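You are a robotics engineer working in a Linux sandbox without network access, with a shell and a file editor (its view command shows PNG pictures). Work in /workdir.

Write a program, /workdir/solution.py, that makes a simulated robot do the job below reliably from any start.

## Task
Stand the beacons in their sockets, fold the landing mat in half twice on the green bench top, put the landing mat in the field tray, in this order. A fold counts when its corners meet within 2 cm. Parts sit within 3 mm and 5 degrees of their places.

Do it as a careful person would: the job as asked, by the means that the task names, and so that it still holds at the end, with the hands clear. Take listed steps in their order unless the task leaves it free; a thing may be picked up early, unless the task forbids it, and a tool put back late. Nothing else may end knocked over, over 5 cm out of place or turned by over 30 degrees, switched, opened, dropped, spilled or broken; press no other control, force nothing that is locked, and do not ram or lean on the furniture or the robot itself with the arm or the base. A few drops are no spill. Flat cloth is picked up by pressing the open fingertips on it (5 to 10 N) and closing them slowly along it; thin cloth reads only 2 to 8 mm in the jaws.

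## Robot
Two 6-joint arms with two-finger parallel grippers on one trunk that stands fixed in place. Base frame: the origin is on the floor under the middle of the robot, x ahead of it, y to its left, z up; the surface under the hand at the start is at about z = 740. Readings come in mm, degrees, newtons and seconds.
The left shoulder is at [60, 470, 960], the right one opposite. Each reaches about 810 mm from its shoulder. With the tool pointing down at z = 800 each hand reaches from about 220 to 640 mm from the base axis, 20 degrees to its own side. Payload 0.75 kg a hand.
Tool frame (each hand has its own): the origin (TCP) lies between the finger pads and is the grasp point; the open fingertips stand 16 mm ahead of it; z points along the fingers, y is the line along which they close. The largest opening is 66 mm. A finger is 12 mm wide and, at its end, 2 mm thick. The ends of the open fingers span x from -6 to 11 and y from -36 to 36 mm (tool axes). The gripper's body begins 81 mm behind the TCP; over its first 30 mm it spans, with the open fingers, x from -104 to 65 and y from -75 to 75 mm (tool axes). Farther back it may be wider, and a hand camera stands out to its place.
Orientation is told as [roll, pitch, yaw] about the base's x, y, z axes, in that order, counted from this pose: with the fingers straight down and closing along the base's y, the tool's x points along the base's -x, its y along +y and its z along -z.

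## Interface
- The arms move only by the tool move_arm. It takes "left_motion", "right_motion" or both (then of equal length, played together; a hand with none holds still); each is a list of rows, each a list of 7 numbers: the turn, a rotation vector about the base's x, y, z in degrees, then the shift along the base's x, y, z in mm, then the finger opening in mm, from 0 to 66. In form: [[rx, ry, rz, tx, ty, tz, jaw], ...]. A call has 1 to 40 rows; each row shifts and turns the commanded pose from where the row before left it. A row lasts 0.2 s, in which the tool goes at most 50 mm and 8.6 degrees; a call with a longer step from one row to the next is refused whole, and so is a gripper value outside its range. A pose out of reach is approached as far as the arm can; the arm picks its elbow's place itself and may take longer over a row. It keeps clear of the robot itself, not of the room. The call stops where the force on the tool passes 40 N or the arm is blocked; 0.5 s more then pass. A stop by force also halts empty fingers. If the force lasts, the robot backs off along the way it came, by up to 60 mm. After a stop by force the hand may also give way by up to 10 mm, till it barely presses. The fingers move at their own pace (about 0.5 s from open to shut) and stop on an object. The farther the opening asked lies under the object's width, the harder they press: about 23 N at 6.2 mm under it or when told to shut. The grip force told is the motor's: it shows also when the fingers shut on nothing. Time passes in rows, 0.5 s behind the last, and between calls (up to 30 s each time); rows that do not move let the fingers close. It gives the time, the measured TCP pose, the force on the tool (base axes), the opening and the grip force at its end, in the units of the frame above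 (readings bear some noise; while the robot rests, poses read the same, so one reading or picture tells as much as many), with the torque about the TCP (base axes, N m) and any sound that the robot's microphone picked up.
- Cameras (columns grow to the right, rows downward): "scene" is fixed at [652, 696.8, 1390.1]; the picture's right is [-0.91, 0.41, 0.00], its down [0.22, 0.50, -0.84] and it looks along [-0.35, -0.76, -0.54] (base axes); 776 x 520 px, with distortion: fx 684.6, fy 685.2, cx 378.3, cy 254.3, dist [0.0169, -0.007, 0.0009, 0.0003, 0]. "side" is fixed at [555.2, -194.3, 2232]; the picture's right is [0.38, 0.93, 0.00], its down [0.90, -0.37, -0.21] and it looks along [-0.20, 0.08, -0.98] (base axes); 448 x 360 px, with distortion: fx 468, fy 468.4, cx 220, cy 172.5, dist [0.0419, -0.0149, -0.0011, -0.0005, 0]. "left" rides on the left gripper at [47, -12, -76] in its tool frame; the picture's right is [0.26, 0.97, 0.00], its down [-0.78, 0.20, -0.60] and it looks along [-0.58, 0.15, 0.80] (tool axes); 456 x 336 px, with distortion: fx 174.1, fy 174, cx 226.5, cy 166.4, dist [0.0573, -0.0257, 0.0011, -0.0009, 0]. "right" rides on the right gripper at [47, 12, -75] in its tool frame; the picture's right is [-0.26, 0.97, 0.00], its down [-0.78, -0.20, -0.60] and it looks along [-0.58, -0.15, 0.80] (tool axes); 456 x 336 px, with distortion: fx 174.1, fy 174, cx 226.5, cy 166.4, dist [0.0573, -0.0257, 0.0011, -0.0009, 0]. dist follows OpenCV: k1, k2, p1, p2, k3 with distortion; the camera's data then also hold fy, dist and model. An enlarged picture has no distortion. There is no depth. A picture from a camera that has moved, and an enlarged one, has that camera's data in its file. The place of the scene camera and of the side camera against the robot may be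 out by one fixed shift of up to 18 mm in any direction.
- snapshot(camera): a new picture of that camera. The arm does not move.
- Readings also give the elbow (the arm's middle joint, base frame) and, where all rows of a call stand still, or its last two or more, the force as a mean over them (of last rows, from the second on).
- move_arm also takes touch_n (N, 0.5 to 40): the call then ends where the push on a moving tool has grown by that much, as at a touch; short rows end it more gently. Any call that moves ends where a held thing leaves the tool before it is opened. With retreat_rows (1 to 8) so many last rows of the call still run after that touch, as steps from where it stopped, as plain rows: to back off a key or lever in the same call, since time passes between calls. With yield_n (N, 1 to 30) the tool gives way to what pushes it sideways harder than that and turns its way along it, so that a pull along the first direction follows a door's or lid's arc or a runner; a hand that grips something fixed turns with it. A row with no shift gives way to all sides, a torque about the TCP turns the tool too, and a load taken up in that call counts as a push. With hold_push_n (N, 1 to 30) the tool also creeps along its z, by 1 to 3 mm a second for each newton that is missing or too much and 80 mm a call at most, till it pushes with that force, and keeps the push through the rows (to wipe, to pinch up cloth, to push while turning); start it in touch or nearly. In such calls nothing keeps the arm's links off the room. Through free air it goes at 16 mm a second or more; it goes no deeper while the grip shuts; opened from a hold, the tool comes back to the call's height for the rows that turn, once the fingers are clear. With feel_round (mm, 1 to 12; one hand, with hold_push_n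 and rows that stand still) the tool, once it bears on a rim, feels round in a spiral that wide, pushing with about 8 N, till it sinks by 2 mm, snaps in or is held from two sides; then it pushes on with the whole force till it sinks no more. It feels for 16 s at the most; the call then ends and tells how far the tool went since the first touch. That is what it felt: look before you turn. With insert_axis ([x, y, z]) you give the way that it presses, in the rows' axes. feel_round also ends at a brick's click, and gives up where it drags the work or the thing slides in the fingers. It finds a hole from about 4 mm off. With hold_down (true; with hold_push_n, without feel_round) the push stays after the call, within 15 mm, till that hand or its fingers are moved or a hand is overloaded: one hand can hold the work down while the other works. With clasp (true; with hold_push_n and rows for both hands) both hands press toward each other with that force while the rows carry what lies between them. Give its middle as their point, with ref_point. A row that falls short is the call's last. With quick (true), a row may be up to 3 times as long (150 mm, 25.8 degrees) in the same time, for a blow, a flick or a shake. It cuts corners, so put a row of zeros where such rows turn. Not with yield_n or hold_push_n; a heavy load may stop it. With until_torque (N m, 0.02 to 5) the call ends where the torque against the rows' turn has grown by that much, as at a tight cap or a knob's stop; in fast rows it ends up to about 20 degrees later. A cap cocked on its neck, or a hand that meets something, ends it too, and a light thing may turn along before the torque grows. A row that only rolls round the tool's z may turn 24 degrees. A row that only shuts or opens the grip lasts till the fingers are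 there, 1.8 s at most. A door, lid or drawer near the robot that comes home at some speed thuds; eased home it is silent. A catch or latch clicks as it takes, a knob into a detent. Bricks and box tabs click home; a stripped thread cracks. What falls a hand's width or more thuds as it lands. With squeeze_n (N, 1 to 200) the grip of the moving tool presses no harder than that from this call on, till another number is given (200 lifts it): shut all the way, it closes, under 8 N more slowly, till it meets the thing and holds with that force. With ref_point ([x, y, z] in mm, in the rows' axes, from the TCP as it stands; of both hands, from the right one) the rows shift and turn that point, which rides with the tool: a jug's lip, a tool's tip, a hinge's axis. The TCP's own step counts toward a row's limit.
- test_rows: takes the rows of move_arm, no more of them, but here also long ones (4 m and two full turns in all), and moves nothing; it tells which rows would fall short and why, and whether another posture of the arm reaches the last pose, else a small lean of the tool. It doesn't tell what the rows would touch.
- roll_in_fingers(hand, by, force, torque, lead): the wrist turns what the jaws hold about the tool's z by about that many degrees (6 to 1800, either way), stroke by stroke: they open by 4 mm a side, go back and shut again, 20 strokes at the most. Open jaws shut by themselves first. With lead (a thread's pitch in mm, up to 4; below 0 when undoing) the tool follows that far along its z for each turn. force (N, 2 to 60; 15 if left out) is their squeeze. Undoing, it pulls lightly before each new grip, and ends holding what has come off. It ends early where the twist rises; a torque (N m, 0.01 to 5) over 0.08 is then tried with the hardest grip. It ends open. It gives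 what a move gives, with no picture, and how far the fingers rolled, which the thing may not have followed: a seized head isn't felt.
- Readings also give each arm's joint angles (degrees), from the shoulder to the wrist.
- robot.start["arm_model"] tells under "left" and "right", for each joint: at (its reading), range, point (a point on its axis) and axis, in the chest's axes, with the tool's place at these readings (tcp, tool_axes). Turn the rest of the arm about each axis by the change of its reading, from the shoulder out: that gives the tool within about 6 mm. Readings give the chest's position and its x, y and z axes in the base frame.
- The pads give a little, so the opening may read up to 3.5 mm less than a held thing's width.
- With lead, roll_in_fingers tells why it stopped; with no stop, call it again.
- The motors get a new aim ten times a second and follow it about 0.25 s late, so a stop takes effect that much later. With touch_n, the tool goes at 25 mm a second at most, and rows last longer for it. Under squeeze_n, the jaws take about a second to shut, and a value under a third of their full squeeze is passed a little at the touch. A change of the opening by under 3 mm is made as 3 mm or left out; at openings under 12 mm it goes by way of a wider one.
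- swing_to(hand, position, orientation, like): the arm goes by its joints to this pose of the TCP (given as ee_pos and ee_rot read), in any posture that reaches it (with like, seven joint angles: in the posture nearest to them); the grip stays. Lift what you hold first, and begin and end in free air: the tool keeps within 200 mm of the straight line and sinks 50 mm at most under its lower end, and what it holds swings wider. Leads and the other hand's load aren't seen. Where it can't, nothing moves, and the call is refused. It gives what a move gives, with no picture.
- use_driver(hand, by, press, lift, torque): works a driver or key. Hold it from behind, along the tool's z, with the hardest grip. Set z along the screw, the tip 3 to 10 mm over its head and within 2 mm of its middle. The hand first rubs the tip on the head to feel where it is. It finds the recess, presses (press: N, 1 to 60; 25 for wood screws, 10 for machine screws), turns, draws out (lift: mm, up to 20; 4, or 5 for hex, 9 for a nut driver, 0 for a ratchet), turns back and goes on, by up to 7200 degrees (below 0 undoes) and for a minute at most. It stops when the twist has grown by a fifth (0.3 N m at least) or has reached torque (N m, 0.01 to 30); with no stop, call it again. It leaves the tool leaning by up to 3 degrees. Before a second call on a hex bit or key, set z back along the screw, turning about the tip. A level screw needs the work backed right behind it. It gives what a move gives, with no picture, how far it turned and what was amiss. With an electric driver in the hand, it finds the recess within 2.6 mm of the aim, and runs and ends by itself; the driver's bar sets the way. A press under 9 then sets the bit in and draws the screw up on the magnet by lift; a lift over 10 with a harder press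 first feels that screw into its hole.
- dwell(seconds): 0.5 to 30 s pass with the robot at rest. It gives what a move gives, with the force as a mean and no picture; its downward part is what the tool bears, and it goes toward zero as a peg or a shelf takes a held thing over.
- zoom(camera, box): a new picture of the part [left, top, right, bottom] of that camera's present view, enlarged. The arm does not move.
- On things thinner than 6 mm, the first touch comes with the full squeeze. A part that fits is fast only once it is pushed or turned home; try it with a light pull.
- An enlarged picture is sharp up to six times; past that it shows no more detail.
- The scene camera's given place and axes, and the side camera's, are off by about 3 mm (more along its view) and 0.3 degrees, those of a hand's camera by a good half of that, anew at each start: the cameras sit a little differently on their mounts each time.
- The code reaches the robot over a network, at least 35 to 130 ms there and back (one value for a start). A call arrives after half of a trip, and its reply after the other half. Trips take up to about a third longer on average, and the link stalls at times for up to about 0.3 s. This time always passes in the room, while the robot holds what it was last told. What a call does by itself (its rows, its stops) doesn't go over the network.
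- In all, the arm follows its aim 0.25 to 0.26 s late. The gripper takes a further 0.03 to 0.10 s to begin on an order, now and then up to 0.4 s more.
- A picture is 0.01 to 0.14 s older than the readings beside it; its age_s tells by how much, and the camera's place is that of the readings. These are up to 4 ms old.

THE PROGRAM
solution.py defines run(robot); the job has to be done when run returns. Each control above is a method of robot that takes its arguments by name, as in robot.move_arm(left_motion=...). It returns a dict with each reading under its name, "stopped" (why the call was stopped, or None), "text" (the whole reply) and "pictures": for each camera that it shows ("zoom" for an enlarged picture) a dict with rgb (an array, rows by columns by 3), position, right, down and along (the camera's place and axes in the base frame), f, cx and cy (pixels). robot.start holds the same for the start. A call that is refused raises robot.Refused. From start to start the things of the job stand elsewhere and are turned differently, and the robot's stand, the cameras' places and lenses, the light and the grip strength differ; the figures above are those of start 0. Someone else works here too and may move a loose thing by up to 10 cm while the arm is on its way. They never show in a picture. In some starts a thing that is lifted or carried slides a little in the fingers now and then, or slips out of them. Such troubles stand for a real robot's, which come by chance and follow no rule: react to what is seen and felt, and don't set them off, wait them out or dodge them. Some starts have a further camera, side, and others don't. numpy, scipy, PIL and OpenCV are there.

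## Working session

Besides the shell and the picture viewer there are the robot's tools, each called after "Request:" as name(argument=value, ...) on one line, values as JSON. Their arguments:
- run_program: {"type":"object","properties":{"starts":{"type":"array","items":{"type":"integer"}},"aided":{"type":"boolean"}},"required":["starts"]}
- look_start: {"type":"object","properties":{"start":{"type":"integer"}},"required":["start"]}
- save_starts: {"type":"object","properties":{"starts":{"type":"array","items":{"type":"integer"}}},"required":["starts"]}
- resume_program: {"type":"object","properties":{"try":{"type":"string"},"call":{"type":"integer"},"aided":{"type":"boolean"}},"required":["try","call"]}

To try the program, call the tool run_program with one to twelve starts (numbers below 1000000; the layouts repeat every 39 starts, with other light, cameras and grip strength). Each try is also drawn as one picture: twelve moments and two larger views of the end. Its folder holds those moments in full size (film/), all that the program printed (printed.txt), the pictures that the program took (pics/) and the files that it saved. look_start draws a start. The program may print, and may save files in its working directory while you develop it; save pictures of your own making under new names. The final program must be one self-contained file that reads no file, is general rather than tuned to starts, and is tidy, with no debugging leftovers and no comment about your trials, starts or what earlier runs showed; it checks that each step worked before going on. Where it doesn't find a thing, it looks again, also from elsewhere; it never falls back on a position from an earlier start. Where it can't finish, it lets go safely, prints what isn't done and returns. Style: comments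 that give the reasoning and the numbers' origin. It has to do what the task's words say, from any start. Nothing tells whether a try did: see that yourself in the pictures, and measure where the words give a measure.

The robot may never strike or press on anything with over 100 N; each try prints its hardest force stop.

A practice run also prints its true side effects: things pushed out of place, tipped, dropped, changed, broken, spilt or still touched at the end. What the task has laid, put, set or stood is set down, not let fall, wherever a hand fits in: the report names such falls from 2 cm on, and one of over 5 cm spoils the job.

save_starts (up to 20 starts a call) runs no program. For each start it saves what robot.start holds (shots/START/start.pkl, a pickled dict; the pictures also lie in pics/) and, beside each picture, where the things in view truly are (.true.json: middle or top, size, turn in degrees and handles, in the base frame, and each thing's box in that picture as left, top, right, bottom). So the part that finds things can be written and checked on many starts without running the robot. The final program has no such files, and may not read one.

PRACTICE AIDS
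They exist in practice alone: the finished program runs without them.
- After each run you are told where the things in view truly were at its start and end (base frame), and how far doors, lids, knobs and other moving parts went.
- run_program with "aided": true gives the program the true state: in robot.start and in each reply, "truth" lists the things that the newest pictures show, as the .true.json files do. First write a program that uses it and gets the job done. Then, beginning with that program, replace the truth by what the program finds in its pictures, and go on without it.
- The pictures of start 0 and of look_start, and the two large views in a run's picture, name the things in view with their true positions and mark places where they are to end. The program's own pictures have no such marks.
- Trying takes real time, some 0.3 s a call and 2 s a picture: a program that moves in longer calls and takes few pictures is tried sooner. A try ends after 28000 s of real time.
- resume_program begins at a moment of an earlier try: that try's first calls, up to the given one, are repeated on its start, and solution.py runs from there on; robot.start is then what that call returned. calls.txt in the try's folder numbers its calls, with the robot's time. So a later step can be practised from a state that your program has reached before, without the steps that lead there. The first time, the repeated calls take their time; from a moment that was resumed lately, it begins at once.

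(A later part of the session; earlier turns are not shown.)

View /workdir/view/a.png

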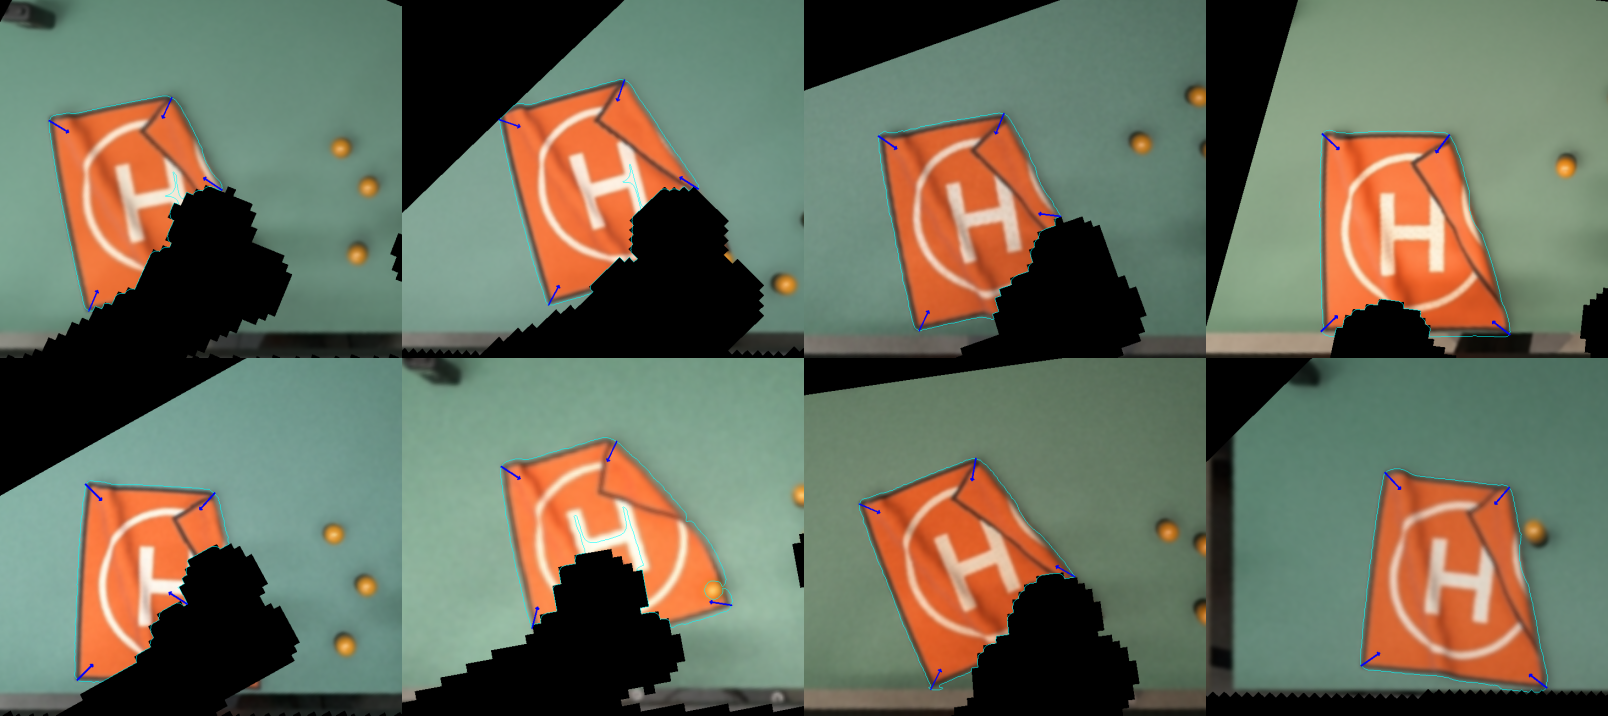

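```bash
cd /workdir && ls -la . src dev runs && cat build.py
```

```text
.:
total 52
drwxr-xr-x  9 agent agent 4096 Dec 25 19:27 .
drwxr-xr-x 22 root  root  4096 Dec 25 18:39 ..
-rwxr-xr-x  1 agent agent  617 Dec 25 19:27 build.py
drwxr-xr-x  2 agent agent 4096 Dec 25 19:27 dev
drwxr-xr-x  2 agent agent 4096 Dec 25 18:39 pics
drwxr-xr-x  9 agent agent 4096 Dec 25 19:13 runs
drwxr-xr-x 61 agent agent 4096 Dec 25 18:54 shots
-rw-r--r--  1 agent agent 5523 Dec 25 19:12 solution.py
drwxr-xr-x  2 agent agent 4096 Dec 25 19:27 src
drwxr-xr-x  3 agent agent 4096 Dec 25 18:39 start0
drwxr-xr-x  2 agent agent 4096 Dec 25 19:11 view

dev:
total 108
drwxr-xr-x 2 agent agent  4096 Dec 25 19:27 .
drwxr-xr-x 9 agent agent  4096 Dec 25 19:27 ..
-rw-r--r-- 1 agent agent  4314 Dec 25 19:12 base0.py
-rw-r--r-- 1 agent agent   486 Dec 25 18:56 cam.py
-rw-r--r-- 1 agent agent  1368 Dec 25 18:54 camerr.py
-rw-r--r-- 1 agent agent   105 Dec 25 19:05 col.py
-rw-r--r-- 1 agent agent   911 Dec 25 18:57 e1.py
-rw-r--r-- 1 agent agent  1414 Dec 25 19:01 e2.py
-rw-r--r-- 1 agent agent  1869 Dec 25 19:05 e3.py
-rw-r--r-- 1 agent agent  1209 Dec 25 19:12 e4.py
-rw-r--r-- 1 agent agent  1345 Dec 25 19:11 kin.py
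-rwxr-xr-x 1 agent agent   167 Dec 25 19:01 last.sh
-rw-r--r-- 1 agent agent 27164 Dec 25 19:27 lib.py
-rwxr-xr-x 1 agent agent   785 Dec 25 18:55 m.py
-rw-r--r-- 1 agent agent  1234 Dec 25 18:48 mont.py
-rw-r--r-- 1 agent agent  2593 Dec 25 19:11 study.py
-rw-r--r-- 1 agent agent  1141 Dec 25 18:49 summ.py
-rw-r--r-- 1 agent agent   857 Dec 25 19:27 t_mat.py
-rw-r--r-- 1 agent agent  6820 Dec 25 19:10 vis0.py

runs:
total 36
drwxr-xr-x 9 agent agent 4096 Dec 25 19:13 .
drwxr-xr-x 9 agent agent 4096 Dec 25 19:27 ..
drwxr-xr-x 4 agent agent 4096 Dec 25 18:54 004_start0
drwxr-xr-x 4 agent agent 4096 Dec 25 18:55 005_start0
drwxr-xr-x 4 agent agent 4096 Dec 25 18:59 006_start0
drwxr-xr-x 4 agent agent 4096 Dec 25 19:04 007_start0
drwxr-xr-x 4 agent agent 4096 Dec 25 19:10 008_start0
drwxr-xr-x 4 agent agent 4096 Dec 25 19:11 008_start6
drwxr-xr-x 4 agent agent 4096 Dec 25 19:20 009_start0

src:
total 44
drwxr-xr-x 2 agent agent  4096 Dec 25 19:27 .
drwxr-xr-x 9 agent agent  4096 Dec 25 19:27 ..
-rw-r--r-- 1 agent agent  2046 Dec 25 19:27 05_dev.py
-rw-r--r-- 1 agent agent  4477 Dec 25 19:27 10_geometry.py
-rw-r--r-- 1 agent agent 11736 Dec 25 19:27 20_vision.py
-rw-r--r-- 1 agent agent  2915 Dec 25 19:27 25_mat.py
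-rw-r--r-- 1 agent agent  5990 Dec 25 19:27 30_rig.py
#!/usr/bin/env python3
"""build.py [final] [extra files]: joins src/ into solution.py"""
import sys, glob, re
final = 'final' in sys.argv
extra = [a for a in sys.argv[1:] if a.endswith('.py')]
out = ''
for f in sorted(glob.glob('/workdir/src/*.py')):
    if final and '_dev' in f: continue
    out += open(f).read()
for f in extra: out += '\n\n' + open(f).read()
if final: out = ''.join(l for l in out.splitlines(True) if '#DEV' not in l)
dest = '/workdir/dev/lib.py' if 'lib' in sys.argv else '/workdir/solution.py'
open(dest, 'w').write(out); compile(out, dest, 'exec'); print(dest, len(out.splitlines()), 'lines')
```

```bash
cd /workdir && cat src/05_dev.py src/10_geometry.py src/20_vision.py
```

```text
import pickle, os, time
DEV = dict(n=0, truth=None, quiet=False)
def rnd(v, k=0):
    import numpy as np
    v = np.round(np.asarray(v, float), k)
    return (v.astype(int) if k == 0 else v).tolist()
def say(*a): print(*a, flush=True)
def log_move(rig, rows, options):
    r = rig.readings; out = []
    for h in rows:
        P = rig.pose(h); e = Rotation.from_matrix(P.R @ FINGERS_DOWN).as_euler('xyz', degrees=True)
        out.append('%s %s %s F%s T%s o%.1f g%.0f' % (h[0], rnd(P.p, 1), rnd(e, 1), rnd(r[h + '_force']), r[h + '_torque'][:2], r[h + '_opening'], r[h + '_finger_force']))
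    say('  mv t=%.0f' % r['clock'], ' | '.join(out), options or '', (r['stopped'] or '')[:110], r.get('sound') or '')
def log_truth(reply):
    t = reply.get('truth')
    if t:
        t = t['things'] if isinstance(t, dict) else t
        DEV['truth'] = t
        for m in t:
            if m['name'] == 'landing mat' and m['own_corners'] != DEV.get('mat'):
                DEV['mat'] = m['own_corners']; say('  TRUE mat', rnd(m['own_corners']), 'top', m['top_z'], 'open', m['lies_open'])
def log_fit(rig, side, view, marks, fit):
    say('  fit', side, 'turn', rnd(fit.turn, 1), 'shift', rnd(fit.shift, 1), 'sd', rnd(fit.spread, 1), '%d/%d' % (fit.met.sum(), fit.in_sight.sum()))
    im = view.rgb.copy(); uv = marks_in_picture(view, marks)[1]
    for (u, v), ok in zip(uv[fit.in_sight], fit.met[fit.in_sight]): cv2.circle(im, (int(round(u)), int(round(v))), 1, (0, 0, 255) if ok else (255, 0, 255), -1)
    save('fit_' + side, im)
def save(name, im):
    DEV['n'] += 1
    cv2.imwrite('d%03d_%s.png' % (DEV['n'], name), np.clip(im, 0, 255).astype(np.uint8)[..., ::-1])
def save_plan(name, plan, lines=(), dots=()):
    im = np.clip(plan.rgb, 0, 255).astype(np.uint8)
    for l in lines: cv2.polylines(im, [np.round(np.asarray(l) - plan.low).astype(np.int32)], False, (0, 255, 255), 1)
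    for d in dots: cv2.circle(im, tuple(int(x) for x in np.round(np.asarray(d)[:2] - plan.low)), 3, (255, 0, 255), -1)
    save(name, im.transpose(1, 0, 2)[::-1, ::-1])
import copy
from functools import cached_property
from typing import NamedTuple

import cv2
import numpy as np
from scipy.spatial.transform import Rotation

# Lengths are in mm, angles in degrees, forces in N; places are in the base frame.
BENCH = 740.0            # height of the bench top, from the task
TIP = 16.0               # the fingertips stand this far ahead of the TCP
WIDE = 66.0              # largest opening
UPPER_ARM, FOREARM, WRIST = 305.8, 300.0, 199.7   # link lengths, from the arm model
SHOULDER = {"left": np.array([60.0, 470.0, 960.0]), "right": np.array([60.0, -470.0, 960.0])}
STAND_FRONT, STAND_TOP = 173.0, 846.0             # the robot's own stand, triangulated in pictures
FINGERS_DOWN = np.diag([-1.0, 1.0, -1.0])         # tool axes at roll = pitch = yaw = 0
UP = np.array([0.0, 0.0, 1.0])


class Pose(NamedTuple):
    """Place of a TCP and the tool's axes (as columns)."""
    p: np.ndarray
    R: np.ndarray

    def shifted(self, by):
        return Pose(self.p + by, self.R)


def unit(v):
    v = np.asarray(v, float)
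    return v / max(np.linalg.norm(v), 1e-9)


def norm(v):
    return np.linalg.norm(v, axis=-1)


def at_height(xy, z):
    return np.array([xy[0], xy[1], z], float)


def way(angle):
    """Level unit vector (x, y) of a heading."""
    return np.array([np.cos(np.radians(angle)), np.sin(np.radians(angle))])


def heading_of(v):
    return float(np.degrees(np.arctan2(v[1], v[0])))


def wrap(angle):
    return (angle + 180.0) % 360.0 - 180.0


def left_of(v):
    """The (x, y) vector or vectors turned a quarter turn to the left."""
    return np.stack([-v[..., 1], v[..., 0]], -1)


def turn(vector):
    return Rotation.from_rotvec(vector, degrees=True).as_matrix()


def turn_vector(R):
    return Rotation.from_matrix(R).as_rotvec(degrees=True)


def tool_axes(heading, lean=0.0):
    """Fingers down, the hand camera looking toward `heading`, the fingertips leaning that way by
    `lean`. The lean is about the closing line, so both fingertips stay at one height."""
    return Rotation.from_euler("yz", [-lean, heading], degrees=True).as_matrix() @ FINGERS_DOWN


def tips_at(point, R):
    """The pose that has the middle between the fingertips at `point`."""
    return Pose(np.asarray(point, float) - TIP * R[:, 2], R)


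def reach_to_spare(side, pose):
    """How much farther out the wrist could go. Joint 2 ends with the upper arm 9 degrees above
    level, which shortens the reach for wrists below that line."""
    d = pose.p - WRIST * pose.R[:, 2] - SHOULDER[side]
    out = np.hypot(d[0], d[1])
    if d[2] > out * np.tan(np.radians(9.0)):
        return UPPER_ARM + FOREARM - np.hypot(out, d[2])
    elbow = UPPER_ARM * way(9.0)
    if out < elbow[0]:
        return FOREARM
    return FOREARM - np.hypot(out - elbow[0], d[2] - elbow[1])


def elbow_of(side, pose):
    """The elbow's place (elbow up) for a pose."""
    d = pose.p - WRIST * pose.R[:, 2] - SHOULDER[side]
    out, far = np.hypot(d[0], d[1]), min(norm(d), UPPER_ARM + FOREARM - 1)
    rise = np.arctan2(d[2], out) + np.arccos((UPPER_ARM**2 + far**2 - FOREARM**2) / (2 * UPPER_ARM * far))
    return SHOULDER[side] + UPPER_ARM * at_height(np.cos(rise) * d[:2] / out, np.sin(rise))


def arm_balls(side, pose):
    """Balls (x, y, z, radius) that cover an arm, to tell what it hides from a camera."""
    wrist, elbow = pose.p - WRIST * pose.R[:, 2], elbow_of(side, pose)
    balls = [(*(a + (b - a) * t), 55.0)
             for a, b in ((SHOULDER[side] - 110 * UP, SHOULDER[side]), (SHOULDER[side], elbow), (elbow, wrist))
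             for t in np.linspace(0, 1, 8)]
    hand = [(0, 0, -170, 55), (0, 0, -120, 55), (0, 50, -100, 50), (0, -50, -100, 50), (-75, 0, -120, 55),
            (45, 0, -85, 32), (0, 35, -50, 42), (0, -35, -50, 42), (0, 25, -5, 30), (0, -25, -5, 30)]
    return np.array(balls + [(*(pose.p + pose.R @ ball[:3]), ball[3]) for ball in hand])


def hidden(eye, points, balls):
    """Which points an eye cannot see for the balls or for the robot's stand."""
    d = points - eye
    far = norm(d)
    d = d / far[:, None]
    out = np.zeros(len(points), bool)
    for *middle, radius in balls:
        to = np.array(middle) - eye
        along = d @ to
        out |= (along > 0) & (along < far + radius) & (to @ to - along**2 < radius**2)
    if eye[2] > STAND_TOP:
        crossing = eye[0] + d[:, 0] * (STAND_TOP - eye[2]) / np.minimum(d[:, 2], -1e-6)
        out |= crossing < STAND_FRONT + 4
    return out


# ---------------------------------------------------------------- pictures

GREEN, ORANGE, YELLOW, AMBER = range(4)   # bench, mat, sockets, beacon domes


class View:
    """A picture with its camera. `blind` marks pixels that show the robot itself."""

    def __init__(self, picture):
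        self.rgb = np.asarray(picture["rgb"])
        self.eye = np.array(picture["position"], float)
        self.axes = np.array([picture["right"], picture["down"], picture["along"]], float)
        self.f = np.array([picture["f"], picture.get("fy", picture["f"])], float)
        self.centre = np.array([picture["cx"], picture["cy"]], float)
        self.dist = np.array(picture.get("dist", np.zeros(5)), float)
        self.size = np.array(self.rgb.shape[1::-1])
        self.blind = np.zeros(self.rgb.shape[:2], bool)

    def correct(self, R, shift, pivot):
        """Turn the camera about `pivot` and shift it."""
        self.eye = pivot + shift + R @ (self.eye - pivot)
        self.axes = self.axes @ R.T

    def project(self, points):
        q = (np.asarray(points, float) - self.eye) @ self.axes.T
        x, y = (q[..., k] / np.maximum(q[..., 2], 1e-3) for k in (0, 1))
        k1, k2, p1, p2, k3 = self.dist
        r = np.minimum(x * x + y * y, 3.0)    # the lens model folds back outside the picture
        gain = 1 + r * (k1 + r * (k2 + r * k3))
        uv = np.stack([x * gain + 2 * p1 * x * y + p2 * (r + 2 * x * x),
                       y * gain + p1 * (r + 2 * y * y) + 2 * p2 * x * y], -1) * self.f + self.centre
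        return np.where((q[..., 2:] > 5) & (np.abs(x) + np.abs(y) < 6)[..., None], uv, -1e4)

    def rays(self, uv):
        K = np.array([[self.f[0], 0, self.centre[0]], [0, self.f[1], self.centre[1]], [0, 0, 1]])
        flat = cv2.undistortPoints(np.array(uv, float).reshape(-1, 1, 2), K, self.dist).reshape(-1, 2)
        return np.c_[flat, np.ones(len(flat))] @ self.axes

    def on_plane(self, uv, z=BENCH):
        d = self.rays(uv)
        return self.eye + d * ((z - self.eye[2]) / np.minimum(d[:, 2], -1e-3))[:, None]

    def inside(self, uv, margin=2):
        return ((uv >= margin) & (uv <= self.size - 1 - margin)).all(-1)

    def sees(self, points):
        uv = self.project(points)
        return self.inside(uv) & (self.sample(self.blind, uv) == 0)

    @staticmethod
    def sample(image, uv):
        uv = np.asarray(uv, np.float32)
        grid = uv.reshape(len(uv), -1, 2)
        got = cv2.remap(np.asarray(image, np.float32), grid[..., 0], grid[..., 1], cv2.INTER_LINEAR,
                        borderMode=cv2.BORDER_REPLICATE)
        return got.reshape(uv.shape[:-1] + image.shape[2:])

    @cached_property
    def smooth(self):
        return cv2.GaussianBlur(self.rgb.astype(np.float32), (0, 0), 0.8)

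    @cached_property
    def masks(self):
        return colour_masks(self.smooth)

    @cached_property
    def levels(self):
        """For each colour a measure that is linear in the pixel, so its steepest step is the edge."""
        r, g, b = np.moveaxis(self.smooth, 2, 0)
        return [2 * g - r - b, r - g, (r + g) / 2 - b, r - b]

    def edges_along(self, colour, uv, normal, reach):
        """From each pixel, the distance along its normal to the nearest place where the colour
        ends (nan where there is none within reach)."""
        t = np.arange(-reach - 3, reach + 4.0)
        line = uv[:, None] + normal[:, None] * t[:, None]
        level, there = self.sample(self.levels[colour], line), self.sample(self.masks[colour], line) > 0.5
        bad = (self.sample(self.blind, line) > 0) | ~self.inside(line, 1)
        step = level[:, :-2] - level[:, 2:]
        before, here, after = step[:, 1:-3], step[:, 2:-2], step[:, 3:-1]
        ok = ((here >= before) & (here > after) & (here > np.maximum(0.2 * level[:, :-6], 4))
              & (there[:, :-6] | there[:, 1:-5]) & ~(there[:, 5:-1] & there[:, 6:]) & ~bad[:, :-6] & ~bad[:, 6:])
        offset = t[3:-3] + 0.5 * (before - after) / np.minimum(before + after - 2 * here, -1e-6)
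        best = np.where(ok, np.abs(offset), np.inf).argmin(1)
        rows = np.arange(len(uv))
        return np.where(ok[rows, best], offset[rows, best], np.nan)


def colour_masks(rgb):
    """Colour classes by log ratios, which brightness leaves alone. A colour cast moves greys along
    u + v = 0; the bench lies at u + v = 0.45, the mat at (-0.8, 0.7), the domes at u = -0.42 and
    the sockets at u = -0.2, both with v over 0.7."""
    r, g, b = np.moveaxis(np.asarray(rgb, np.float32) + 8, -1, 0)
    u, v, top = np.log(g / r), np.log(g / b), np.maximum(r, g)
    return [(u + v > 0.27) & (u > 0.08) & (v > -0.1) & (v < 0.4) & (top > 42),
            (u < -0.42) & (v > 0.25) & (v < -1.45 * u) & (top > 75),
            (u > -0.29) & (u < 0) & (v > 0.6) & (top > 65),
            (u <= -0.29) & (v > 0.65) & (v > -1.7 * u) & (top > 65)]


def finger_shadow(view, pose, opening):
    """Pixels of a hand's picture that its own fingers cover: hulls of the tapering fingers, with
    a margin for the camera's mount."""
    mask = np.zeros(view.rgb.shape[:2], np.uint8)
    hull = np.array([(x, y, z) for xs, ys, z in (((-7, 8), (-1, 3), 17), ((-14, 19), (-1, 27), -45),
                                                 ((-14, 19), (-1, 27), -80)) for x in xs for y in ys], float)
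    for sign in (-1, 1):
        points = (hull + [0, opening / 2, 0]) * [1, sign, 1]
        q = (points @ pose.R.T + pose.p - view.eye) @ view.axes.T
        uv = q[:, :2] / np.maximum(q[:, 2:], 4) * view.f + view.centre
        cv2.fillConvexPoly(mask, cv2.convexHull(np.clip(uv, -5e3, 5e3).astype(np.int32)), 1)
    return cv2.dilate(mask, np.ones((9, 9), np.uint8)) > 0


def arm_shadow(view, balls):
    """Pixels whose sight of the bench the arms or the stand cut off (worked out on a coarse grid)."""
    w, h = view.size
    u, v = np.meshgrid(np.arange(2, w, 4.0), np.arange(2, h, 4.0))
    cut = hidden(view.eye, view.on_plane(np.c_[u.ravel(), v.ravel()]), balls).reshape(u.shape)
    return cv2.resize(cut.astype(np.uint8), (int(w), int(h)), interpolation=cv2.INTER_NEAREST) > 0


# A mark is a point on an edge where a colour ends: x, y, foot and top height of the wall that it
# belongs to (equal for flat edges), the normal (x, y) out of the colour, and the colour.

def edge_marks(view, colour, spacing=5.0):
    """Marks for the edges of a colour in a picture, taken to lie on the bench."""
    mask = cv2.morphologyEx(view.masks[colour].astype(np.uint8), cv2.MORPH_OPEN, np.ones((3, 3), np.uint8))
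    rims = [c[:, 0].astype(float) for c in cv2.findContours(mask, cv2.RETR_LIST, cv2.CHAIN_APPROX_NONE)[0]
            if len(c) > 60]
    if not rims:
        return np.zeros((0, 7))
    uv = np.vstack(rims)
    run = np.vstack([np.roll(c, -3, 0) - np.roll(c, 3, 0) for c in rims])
    straight = norm(run) > 5
    uv, normal = uv[straight], left_of(run[straight]) / norm(run[straight])[:, None]
    offset = view.edges_along(colour, uv, normal, 3)
    found = np.isfinite(offset)
    if not found.any():
        return np.zeros((0, 7))
    uv, normal = uv[found] + normal[found] * offset[found, None], normal[found]
    points = view.on_plane(uv, BENCH + 0.5)
    outward = left_of((view.on_plane(uv + left_of(normal), BENCH + 0.5) - points)[:, :2])
    outward *= np.sign((outward * (view.on_plane(uv + normal, BENCH + 0.5) - points)[:, :2]).sum(1))[:, None]
    marks = np.c_[points, points[:, 2], outward / np.maximum(norm(outward), 1e-9)[:, None], np.full(len(uv), colour)]
    return marks[np.unique(np.round(marks[:, :2] / spacing), axis=0, return_index=True)[1]]


def marks_in_picture(view, marks):
    """The marks' points as the camera sees them (a wall's foot where its face shows, else its
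    top), their pixels, their normals in the picture and the pixels per mm across them."""
    outward = np.c_[marks[:, 4:6], np.zeros(len(marks))]
    facing = ((view.eye[:2] - marks[:, :2]) * outward[:, :2]).sum(1) > 0
    points = np.c_[marks[:, :2], np.where(facing == (marks[:, 6] != GREEN), marks[:, 2], marks[:, 3])]
    uv = view.project(points)
    normal = left_of(view.project(points + np.cross(UP, outward)) - uv)
    normal /= np.maximum(norm(normal), 1e-9)[:, None]
    scale = (normal * (view.project(points + outward) - uv)).sum(1)
    return points, uv, normal * np.sign(scale)[:, None], np.abs(scale)


class Fit(NamedTuple):
    """A camera's correction (turn vector, shift), its standard errors, and which marks were in
    sight and which of those were met."""
    turn: np.ndarray
    shift: np.ndarray
    spread: np.ndarray
    in_sight: np.ndarray
    met: np.ndarray


def locate(view, marks, pivot, doubt, reaches=(30, 24, 16, 10, 6, 4, 4), slack=1.0):
    """Correct a view's camera so that the marks fall on the picture's edges. `doubt` holds the
    prior errors of the turn and of the shift; `slack` is how far (mm) a good mark may be off."""
    start, x = copy.copy(view), np.zeros(6)
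    prior = np.diag(1 / np.repeat(doubt, 3)**2.0)
    information = prior

    def moved(by):
        other = copy.copy(start)
        other.correct(turn(by[:3]), by[3:], pivot)
        return other

    for reach in reaches:
        points, uv, normal, scale = marks_in_picture(moved(x), marks)
        in_sight = view.inside(uv, 4) & (view.sample(view.blind, uv) == 0)
        offset = np.full(len(marks), np.nan)
        for colour in np.unique(marks[in_sight, 6]).astype(int):
            some = in_sight & (marks[:, 6] == colour)
            offset[some] = view.edges_along(colour, uv[some], normal[some], reach)
        met = np.isfinite(offset)
        if met.sum() < 10:
            met[:] = False
            break
        points, normal, goal = points[met], normal[met], (uv + normal * offset[:, None])[met]
        noise = np.hypot(0.5, slack * scale[met])
        for _ in range(4):
            now = moved(x).project(points)
            miss = ((goal - now) * normal).sum(1)
            J = np.stack([((moved(x + d).project(points) - now) * normal).sum(1) / 0.05 for d in 0.05 * np.eye(6)], 1)
            # Geman-McClure weights drop raised cloth and wrong matches; neighbouring marks err
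            # alike, so each counts as a tenth of a measurement.
            weight = 0.1 / noise**2 / (1 + (miss / np.maximum(noise, reach / 6))**2)**2
            information = J.T @ (J * weight[:, None]) + prior
            x = x + np.linalg.solve(information, J.T @ (weight * miss) - prior @ x)
        met[met] = np.abs(miss) < 2 * noise
    view.correct(turn(x[:3]), x[3:], pivot)
    return Fit(x[:3], x[3:], np.sqrt(np.diag(np.linalg.inv(information))), in_sight, met)


class Plan:
    """The bench seen from straight above at 1 mm a pixel, pieced together from views; the first
    view that shows a place paints it."""

    def __init__(self, views, low, high, z=BENCH + 1):
        self.low = np.floor(low)
        x, y = np.meshgrid(*(np.arange(a, b) for a, b in zip(self.low, high)))
        points = np.dstack([x, y, np.full(x.shape, z)])
        self.rgb, self.known = np.zeros(points.shape, np.float32), np.zeros(x.shape, bool)
        for view in views:
            uv = view.project(points)
            new = view.inside(uv) & (view.sample(view.blind, uv) == 0) & ~self.known
            self.rgb[new] = view.sample(view.smooth, uv)[new]
            self.known |= new
        self.masks = [mask & self.known for mask in colour_masks(self.rgb)]

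    def at(self, image, xy):
        return View.sample(image, np.asarray(xy) - self.low)


def disc(radius):
    return cv2.getStructuringElement(cv2.MORPH_ELLIPSE, (2 * radius + 1, 2 * radius + 1))


def morph(mask, operation, radius):
    return cv2.morphologyEx(mask.astype(np.uint8), operation, disc(radius)) > 0
```

```bash
cd /workdir && cat src/25_mat.py src/30_rig.py; cat dev/vis0.py; nproc; free -g
```

```text
# ---------------------------------------------------------------- the mat in a plan

MAT = 360.0      # the mat's side and the width of its dark hem, measured in enlarged pictures
HEM = 8.0


class Corner(NamedTuple):
    """A corner of the mat's outline: its tip and the directions of its two edges. Seen from the
    tip, `port` is the edge on the left."""
    tip: np.ndarray
    port: np.ndarray
    starboard: np.ndarray

    @property
    def inward(self):
        return unit(self.port + self.starboard)


class Mat:
    """The mat's outline in a plan: the largest orange patch with its print and its hem."""

    def __init__(self, plan):
        self.plan = plan
        self.outline = None
        count, labels, stats, _ = cv2.connectedComponentsWithStats(
            morph(morph(plan.masks[ORANGE], cv2.MORPH_OPEN, 1), cv2.MORPH_CLOSE, 12).astype(np.uint8))
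        if count < 2 or stats[1:, cv2.CC_STAT_AREA].max() < 4000:
            return
        cloth = labels == 1 + stats[1:, cv2.CC_STAT_AREA].argmax()
        # At a square corner the hem reaches 1.4 times its width beyond the orange.
        hem = morph(cloth, cv2.MORPH_DILATE, int(1.5 * HEM) + 2) & ~plan.masks[GREEN] & ~plan.masks[AMBER] & plan.known
        rim = max(cv2.findContours(morph(cloth | hem, cv2.MORPH_OPEN, 1).astype(np.uint8), cv2.RETR_EXTERNAL,
                                   cv2.CHAIN_APPROX_NONE)[0], key=cv2.contourArea)
        if cv2.contourArea(rim, True) < 0:
            rim = rim[::-1]
        self.mask = cv2.fillPoly(np.zeros(cloth.shape, np.uint8), [rim], 1) > 0
        self.outline = rim[:, 0] + plan.low     # counterclockwise
        self.area = float(self.mask.sum())
        self.middle = np.argwhere(self.mask).mean(0)[::-1] + plan.low
        self.whole = not (morph(self.mask, cv2.MORPH_DILATE, 4) & ~plan.known).any()

    def corners(self):
        """The four corners of the largest quadrilateral in the outline, counterclockwise."""
        hull = np.sort(cv2.convexHull(self.outline.astype(np.float32), returnPoints=False)[:, 0])
        points = self.outline[hull]
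        best, picked = -1.0, None
        for i in range(len(points)):
            for j in range(i + 2, len(points)):
                height = (points - points[i]) @ left_of(points[j] - points[i])
                if np.ptp(height) > best:
                    best, picked = np.ptp(height), (i, j, height.argmin(), height.argmax())
        return [self.corner_at(hull[k]) for k in sorted(picked)]

    def corner_at(self, index):
        n = len(self.outline)
        tip = self.outline[index]
        edges = []
        for sense in (-1, 1):
            run = self.outline[(index + sense * np.arange(1, 70)) % n]
            run = run[(norm(run - tip) > 6) & (norm(run - tip) < 50)]
            edges.append(unit(run.mean(0) - tip) if len(run) else unit(self.middle - tip))
        return Corner(tip.astype(float), *edges)


# ---------------------------------------------------------------- the robot

SIDES = ("left", "right")


class Trouble(Exception):
    """A step did not work; the text says which."""


class Rig:
    """The arms and cameras. Poses given to it and taken from it are true poses in the frame of
    the main fixed camera; it keeps, for each hand, how far the readings lie from those."""

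    def __init__(self, robot):
        self.robot = robot
        self.readings = robot.start
        pictures = robot.start["pictures"]
        self.fixed = {name: View(pictures[name]) for name in ("side", "scene") if name in pictures}
        self.fixed_fits = {}
        self.jaw = dict.fromkeys(SIDES, WIDE)
        self.error = {side: Pose(np.zeros(3), np.eye(3)) for side in SIDES}
        self.located = dict.fromkeys(SIDES, False)

    def read_pose(self, side):
        R = Rotation.from_euler("xyz", self.readings[side + "_ee_rot"], degrees=True).as_matrix() @ FINGERS_DOWN
        return Pose(np.array(self.readings[side + "_ee_pos"], float), R)

    def pose(self, side):
        read, error = self.read_pose(side), self.error[side]
        return Pose(read.p + error.p, error.R @ read.R)

    def tips(self, side):
        pose = self.pose(side)
        return pose.p + TIP * pose.R[:, 2]

    def opening(self, side):
        return self.readings[side + "_opening"]

    def play(self, rows, **options):
        """One call of move_arm with rows of (turn, shift, jaw) for each hand; returns why it stopped."""
        motions = {side + "_motion": [[*map(float, w), *map(float, d), float(jaw)] for w, d, jaw in some]
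                   for side, some in rows.items()}
        self.readings = self.robot.move_arm(**motions, **options)
        for side, some in rows.items():
            self.jaw[side] = some[-1][2]
        log_move(self, rows, options)  #DEV
        return self.readings["stopped"]

    def follow(self, paths, step=40.0, jaws=None, **options):
        """Move the hands together through lists of poses, `step` mm a row at the most. Rows are
        reckoned from the measured pose, so the joints' lag does not pile up."""
        last = {side: self.pose(side) for side in paths}
        rows = {side: [] for side in paths}
        jaws = {**self.jaw, **(jaws or {})}
        for goals in zip(*paths.values()):
            legs = {side: (turn_vector(goal.R @ last[side].R.T), goal.p - last[side].p)
                    for side, goal in zip(paths, goals)}
            count = int(max(max(norm(w) / 8.0, norm(d) / step) for w, d in legs.values())) + 1
            for side, (w, d) in legs.items():
                rows[side] += [(w / count, d / count, jaws[side])] * count
            last = dict(zip(paths, goals))
        for first in range(0, len(next(iter(rows.values()))), 40):
            stopped = self.play({side: some[first:first + 40] for side, some in rows.items()}, **options)
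            if stopped:
                return stopped
        return None

    def go(self, goals, **options):
        return self.follow({side: [goal] for side, goal in goals.items()}, **options)

    def settle(self, goals, within=1.5, degrees=0.5, tries=3):
        """Joint friction leaves the tool short of its aim; repeating the rest closes in on it."""
        for _ in range(tries):
            off = {side: goal for side, goal in goals.items()
                   if norm(goal.p - self.pose(side).p) > within
                   or norm(turn_vector(goal.R @ self.pose(side).R.T)) > degrees}
            if not off or self.go(off):
                break

    def set_jaws(self, jaws, **options):
        return self.play({side: [(np.zeros(3), np.zeros(3), jaw)] for side, jaw in jaws.items()}, **options)

    def balls(self, sides=SIDES):
        return np.vstack([arm_balls(side, self.pose(side)) for side in sides])

    def fixed_view(self, name, around=None):
        """A new picture from a fixed camera, enlarged on the points `around` if given."""
        if around is None:
            reply = self.robot.snapshot(camera=name)
            view = View(reply["pictures"][name])
        else:
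            whole = self.fixed[name]
            uv = np.clip(whole.project(around), 0, whole.size)
            half = np.clip((np.ptp(uv, axis=0) / whole.size).max(), 1 / 6, 1) * whole.size / 2
            middle = np.clip((uv.min(0) + uv.max(0)) / 2, half, whole.size - half)
            reply = self.robot.zoom(camera=name, box=[int(x) for x in (*(middle - half), *(middle + half))])
            view = View(reply["pictures"]["zoom"])
        log_truth(reply)  #DEV
        if name in self.fixed_fits:
            fit = self.fixed_fits[name]
            view.correct(turn(fit.turn), fit.shift, view.eye)
        view.blind = arm_shadow(view, self.balls())
        return view

    def hand_view(self, side, marks=None):
        """A new picture from a hand's camera, and the fit that places it among the marks. A good
        fit renews the hand's error: readings are off by up to 6 degrees and, with the fixed
        camera's own shift, 20 mm; from pose to pose that changes by about 1.5 degrees and 4 mm."""
        reply = self.robot.snapshot(camera=side)
        view = View(reply["pictures"][side])
        log_truth(reply)  #DEV
        read, error = self.read_pose(side), self.error[side]
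        shadow = finger_shadow(view, read, self.opening(side))
        view.correct(error.R, error.p, read.p)
        view.blind = shadow | arm_shadow(view, self.balls([s for s in SIDES if s != side]))
        if marks is None:
            return view, None
        tried = copy.copy(view)
        fit = locate(tried, marks, read.p + error.p, (1.5, 4.0) if self.located[side] else (4.0, 10.0))
        log_fit(self, side, tried, marks, fit)  #DEV
        if fit.met.sum() < max(25, 0.3 * fit.in_sight.sum()):
            return view, None
        self.error[side] = Pose(error.p + fit.shift, turn(fit.turn) @ error.R)
        self.located[side] = True
        return tried, fit
import numpy as np, cv2
from functools import cached_property
from scipy.spatial.transform import Rotation as Rot
BENCH=740.
DOWN=np.diag([-1.,1,-1])
GREEN,ORANGE,YELLOW=0,1,2
def turn(v): return Rot.from_rotvec(v,degrees=True).as_matrix()
def rotvec(R): return Rot.from_matrix(R).as_rotvec(degrees=True)
class View:
    def __init__(self,pic):
        self.rgb=np.asarray(pic['rgb']); self.pos=np.array(pic['position'],float)
        self.axes=np.array([pic['right'],pic['down'],pic['along']],float)
        self.f=np.array([pic['f'],pic.get('fy',pic['f'])],float); self.c=np.array([pic['cx'],pic['cy']],float)
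        self.dist=np.array(pic.get('dist',np.zeros(5)),float); self.size=np.array(self.rgb.shape[1::-1])
        self.blind=np.zeros(self.rgb.shape[:2],bool)
    def project(self,P):
        q=(np.asarray(P,float)-self.pos)@self.axes.T
        z=np.maximum(q[...,2:],1e-3); n=q[...,:2]/z
        x,y=n[...,0],n[...,1]; r=np.minimum(x*x+y*y,2.6); k1,k2,p1,p2,k3=self.dist
        g=1+r*(k1+r*(k2+r*k3))
        n=np.stack([x*g+2*p1*x*y+p2*(r+2*x*x),y*g+p1*(r+2*y*y)+2*p2*x*y],-1) if self.dist.any() else n
        return np.where(q[...,2:]>5,n*self.f+self.c,-1e4)
    def rays(self,uv):
        K=np.array([[self.f[0],0,self.c[0]],[0,self.f[1],self.c[1]],[0,0,1]])
        n=cv2.undistortPoints(np.array(uv,float).reshape(-1,1,2),K,self.dist).reshape(-1,2)
        return np.c_[n,np.ones(len(n))]@self.axes
    def on_plane(self,uv,z=BENCH):
        d=self.rays(uv); return self.pos+d*((z-self.pos[2])/np.minimum(d[:,2],-1e-3))[:,None]
    def inside(self,uv,m=2): return ((uv>=m)&(uv<=self.size-1-m)).all(-1)
    @cached_property
    def smooth(self): return cv2.GaussianBlur(self.rgb.astype(np.float32),(0,0),0.8)
    @cached_property
    def chroma(self):
        r,g,b=np.moveaxis(self.smooth+8,2,0); return np.log(g/r),np.log(g/b)
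    @cached_property
    def masks(self):
        u,v=self.chroma; top=self.smooth.max(2)
        return [(u+v>0.27)&(u>0.08)&(v>-0.1)&(v<0.4)&(top>35),(u<-0.42)&(v>0.25)&(v<-1.45*u)&(top>70),(v>0.6)&(u>-0.3)&(u<0)&(top>60)]
    @cached_property
    def levels(self):
        r,g,b=np.moveaxis(self.smooth,2,0); return [2*g-r-b,r-g,(r+g)/2-b]
    def sample(self,img,uv,interp=cv2.INTER_LINEAR):
        uv=np.asarray(uv,np.float32)
        return cv2.remap(np.asarray(img,np.float32),uv[...,0].reshape(len(uv),-1),uv[...,1].reshape(len(uv),-1),interp,borderMode=cv2.BORDER_REPLICATE)
    def edges_along(self,kind,uv,normal,reach):
        "offset along normal of the nearest edge where colour `kind` ends; nan where none"
        t=np.arange(-reach-3,reach+4.); pts=uv[:,None]+normal[:,None]*t[:,None]
        lev=self.sample(self.levels[kind],pts); inn=self.sample(self.masks[kind],pts); bad=(self.sample(self.blind,pts)>0)|~self.inside(pts,1)
        g=lev[:,2:-4]-lev[:,4:-2]; a=lev[:,1:-5]-lev[:,3:-3]; b=lev[:,3:-3]-lev[:,5:-1]
        ok=(g>=a)&(g>b)&(g>0.2*lev[:,:-6])&(g>4)&(np.maximum(inn[:,1:-5],inn[:,:-6])>0.5)&(np.minimum(inn[:,5:-1],inn[:,6:])<0.5)&~bad[:,:-6]&~bad[:,6:]
        off=t[3:-3]+0.5*(a-b)/np.minimum(a+b-2*g,-1e-6)
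        cost=np.where(ok,np.abs(off),np.inf); k=cost.argmin(1); i=np.arange(len(uv))
        return np.where(np.isfinite(cost[i,k]),off[i,k],np.nan)
def finger_mask(view,pos,R,opening):
    m=np.zeros(view.rgb.shape[:2],np.uint8)
    for s in (-1,1):
        o=opening/2
        pts=np.array([(x,s*(o+y),z) for x,y,z in ((-7,-1,17),(8,-1,17),(-7,3,17),(8,3,17),(-14,-1,-60),(17,-1,-60),(-14,26,-45),(19,26,-45),(19,26,-80),(-14,26,-80),(-14,-1,-80),(17,-1,-80))])
        q=((pts@R.T+pos)-view.pos)@view.axes.T; uv=q[:,:2]/np.maximum(q[:,2:],4)*view.f+view.c
        cv2.fillConvexPoly(m,cv2.convexHull(np.clip(uv,-5e3,5e3).astype(np.int32)),1)
    return cv2.dilate(m,np.ones((9,9),np.uint8))>0
def outline(view,kind,step=4,least=60):
    "edge marks: rows x,y,zlo,zhi,nx,ny,kind"
    m=cv2.morphologyEx(view.masks[kind].astype(np.uint8),cv2.MORPH_OPEN,np.ones((3,3),np.uint8))
    out=[]
    for c in cv2.findContours(m,cv2.RETR_LIST,cv2.CHAIN_APPROX_NONE)[0]:
        if len(c)<least: continue
        c=c[:,0].astype(float); d=np.roll(c,-3,0)-np.roll(c,3,0); L=np.linalg.norm(d,axis=1)
        n=np.c_[-d[:,1],d[:,0]]/np.maximum(L,1e-6)[:,None]
        ok=(L>5)&view.inside(c,6)&(np.arange(len(c))%step==0)
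        if not ok.any(): continue
        c,n=c[ok],n[ok]; off=view.edges_along(kind,c,n,3); ok=np.isfinite(off)
        if not ok.any(): continue
        c=c[ok]+n[ok]*off[ok,None]; n=n[ok]; t=np.c_[n[:,1],-n[:,0]]
        P=view.on_plane(c); T=(view.on_plane(c+t)-P)[:,:2]; N=np.c_[-T[:,1],T[:,0]]/np.linalg.norm(T,axis=1)[:,None]
        N*=np.sign((N*(view.on_plane(c+n)-P)[:,:2]).sum(1))[:,None]
        out.append(np.c_[P,P[:,2],N,np.full(len(P),kind)])
    return np.vstack(out) if out else np.zeros((0,7))
def ring_marks(c,ro=23.,ri=19.,n=24,top=759):
    a=np.arange(n)*2*np.pi/n; N=np.c_[np.cos(a),np.sin(a)]
    return np.vstack([np.c_[c+N*r,np.full(n,744),np.full(n,top),s*N,np.full(n,YELLOW)] for r,s in ((ro,1),(ri,-1))])
def seen_marks(view,marks):
    N=marks[:,4:6]; facing=((view.pos[:2]-marks[:,:2])*N).sum(1)>0
    low=facing==(marks[:,6]!=GREEN)
    P=np.c_[marks[:,:2],np.where(low,marks[:,2],marks[:,3])]
    uv=view.project(P); t=view.project(P+np.c_[-N[:,1],N[:,0],0*N[:,0]])-uv
    n=np.c_[-t[:,1],t[:,0]]/np.maximum(np.linalg.norm(t,axis=1),1e-9)[:,None]
    side=(n*(view.project(P+np.c_[N,0*N[:,0]])-uv)).sum(1)
    return P,uv,n*np.sign(side)[:,None],np.abs(side)
def locate(view,marks,pivot,sig_turn=4.,sig_shift=8.,slack=1.0,reaches=(30,24,16,10,6,4,4)):
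    pos0,axes0=view.pos.copy(),view.axes.copy(); x=np.zeros(6); prior=np.diag(1/np.r_[[sig_turn]*3,[sig_shift]*3]**2)
    def put(x):
        R=turn(x[:3]); view.pos=pivot+x[3:]+R@(pos0-pivot); view.axes=axes0@R.T
    for reach in reaches:
        P,uv,n,scale=seen_marks(view,marks); vis=view.inside(uv,3); off=np.full(len(P),np.nan)
        vis[vis]&=view.sample(view.blind,uv[vis])[:,0]==0
        for k in (GREEN,ORANGE,YELLOW):
            s=vis&(marks[:,6]==k)
            if s.any(): off[s]=view.edges_along(k,uv[s],n[s],reach)
        ok=np.isfinite(off)
        if ok.sum()<10: return None
        P,n,goal,sig=P[ok],n[ok],uv[ok]+n[ok]*off[ok,None],np.hypot(0.5,slack*scale[ok])
        for _ in range(4):
            put(x); at=view.project(P); res=((goal-at)*n).sum(1); J=np.zeros((len(P),6))
            for j in range(6):
                put(x+np.eye(6)[j]*0.05); J[:,j]=((view.project(P)-at)*n).sum(1)/0.05
            w=1/sig**2/(1+(res/np.maximum(sig,reach/6))**2)**2*0.1
            H=J.T@(J*w[:,None])+prior; x=x+np.linalg.solve(H,J.T@(w*res)-prior@x)
        put(x)
    return dict(x=x,sd=np.sqrt(np.diag(np.linalg.inv(H))),n=ok.sum(),vis=vis.sum(),good=(np.abs(res)<2*sig).sum(),uv=view.project(P),res=res/sig)
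2
               total        used        free      shared  buff/cache   available
Mem:               3           0           3           0           0           3
Swap:              0           0           0
```

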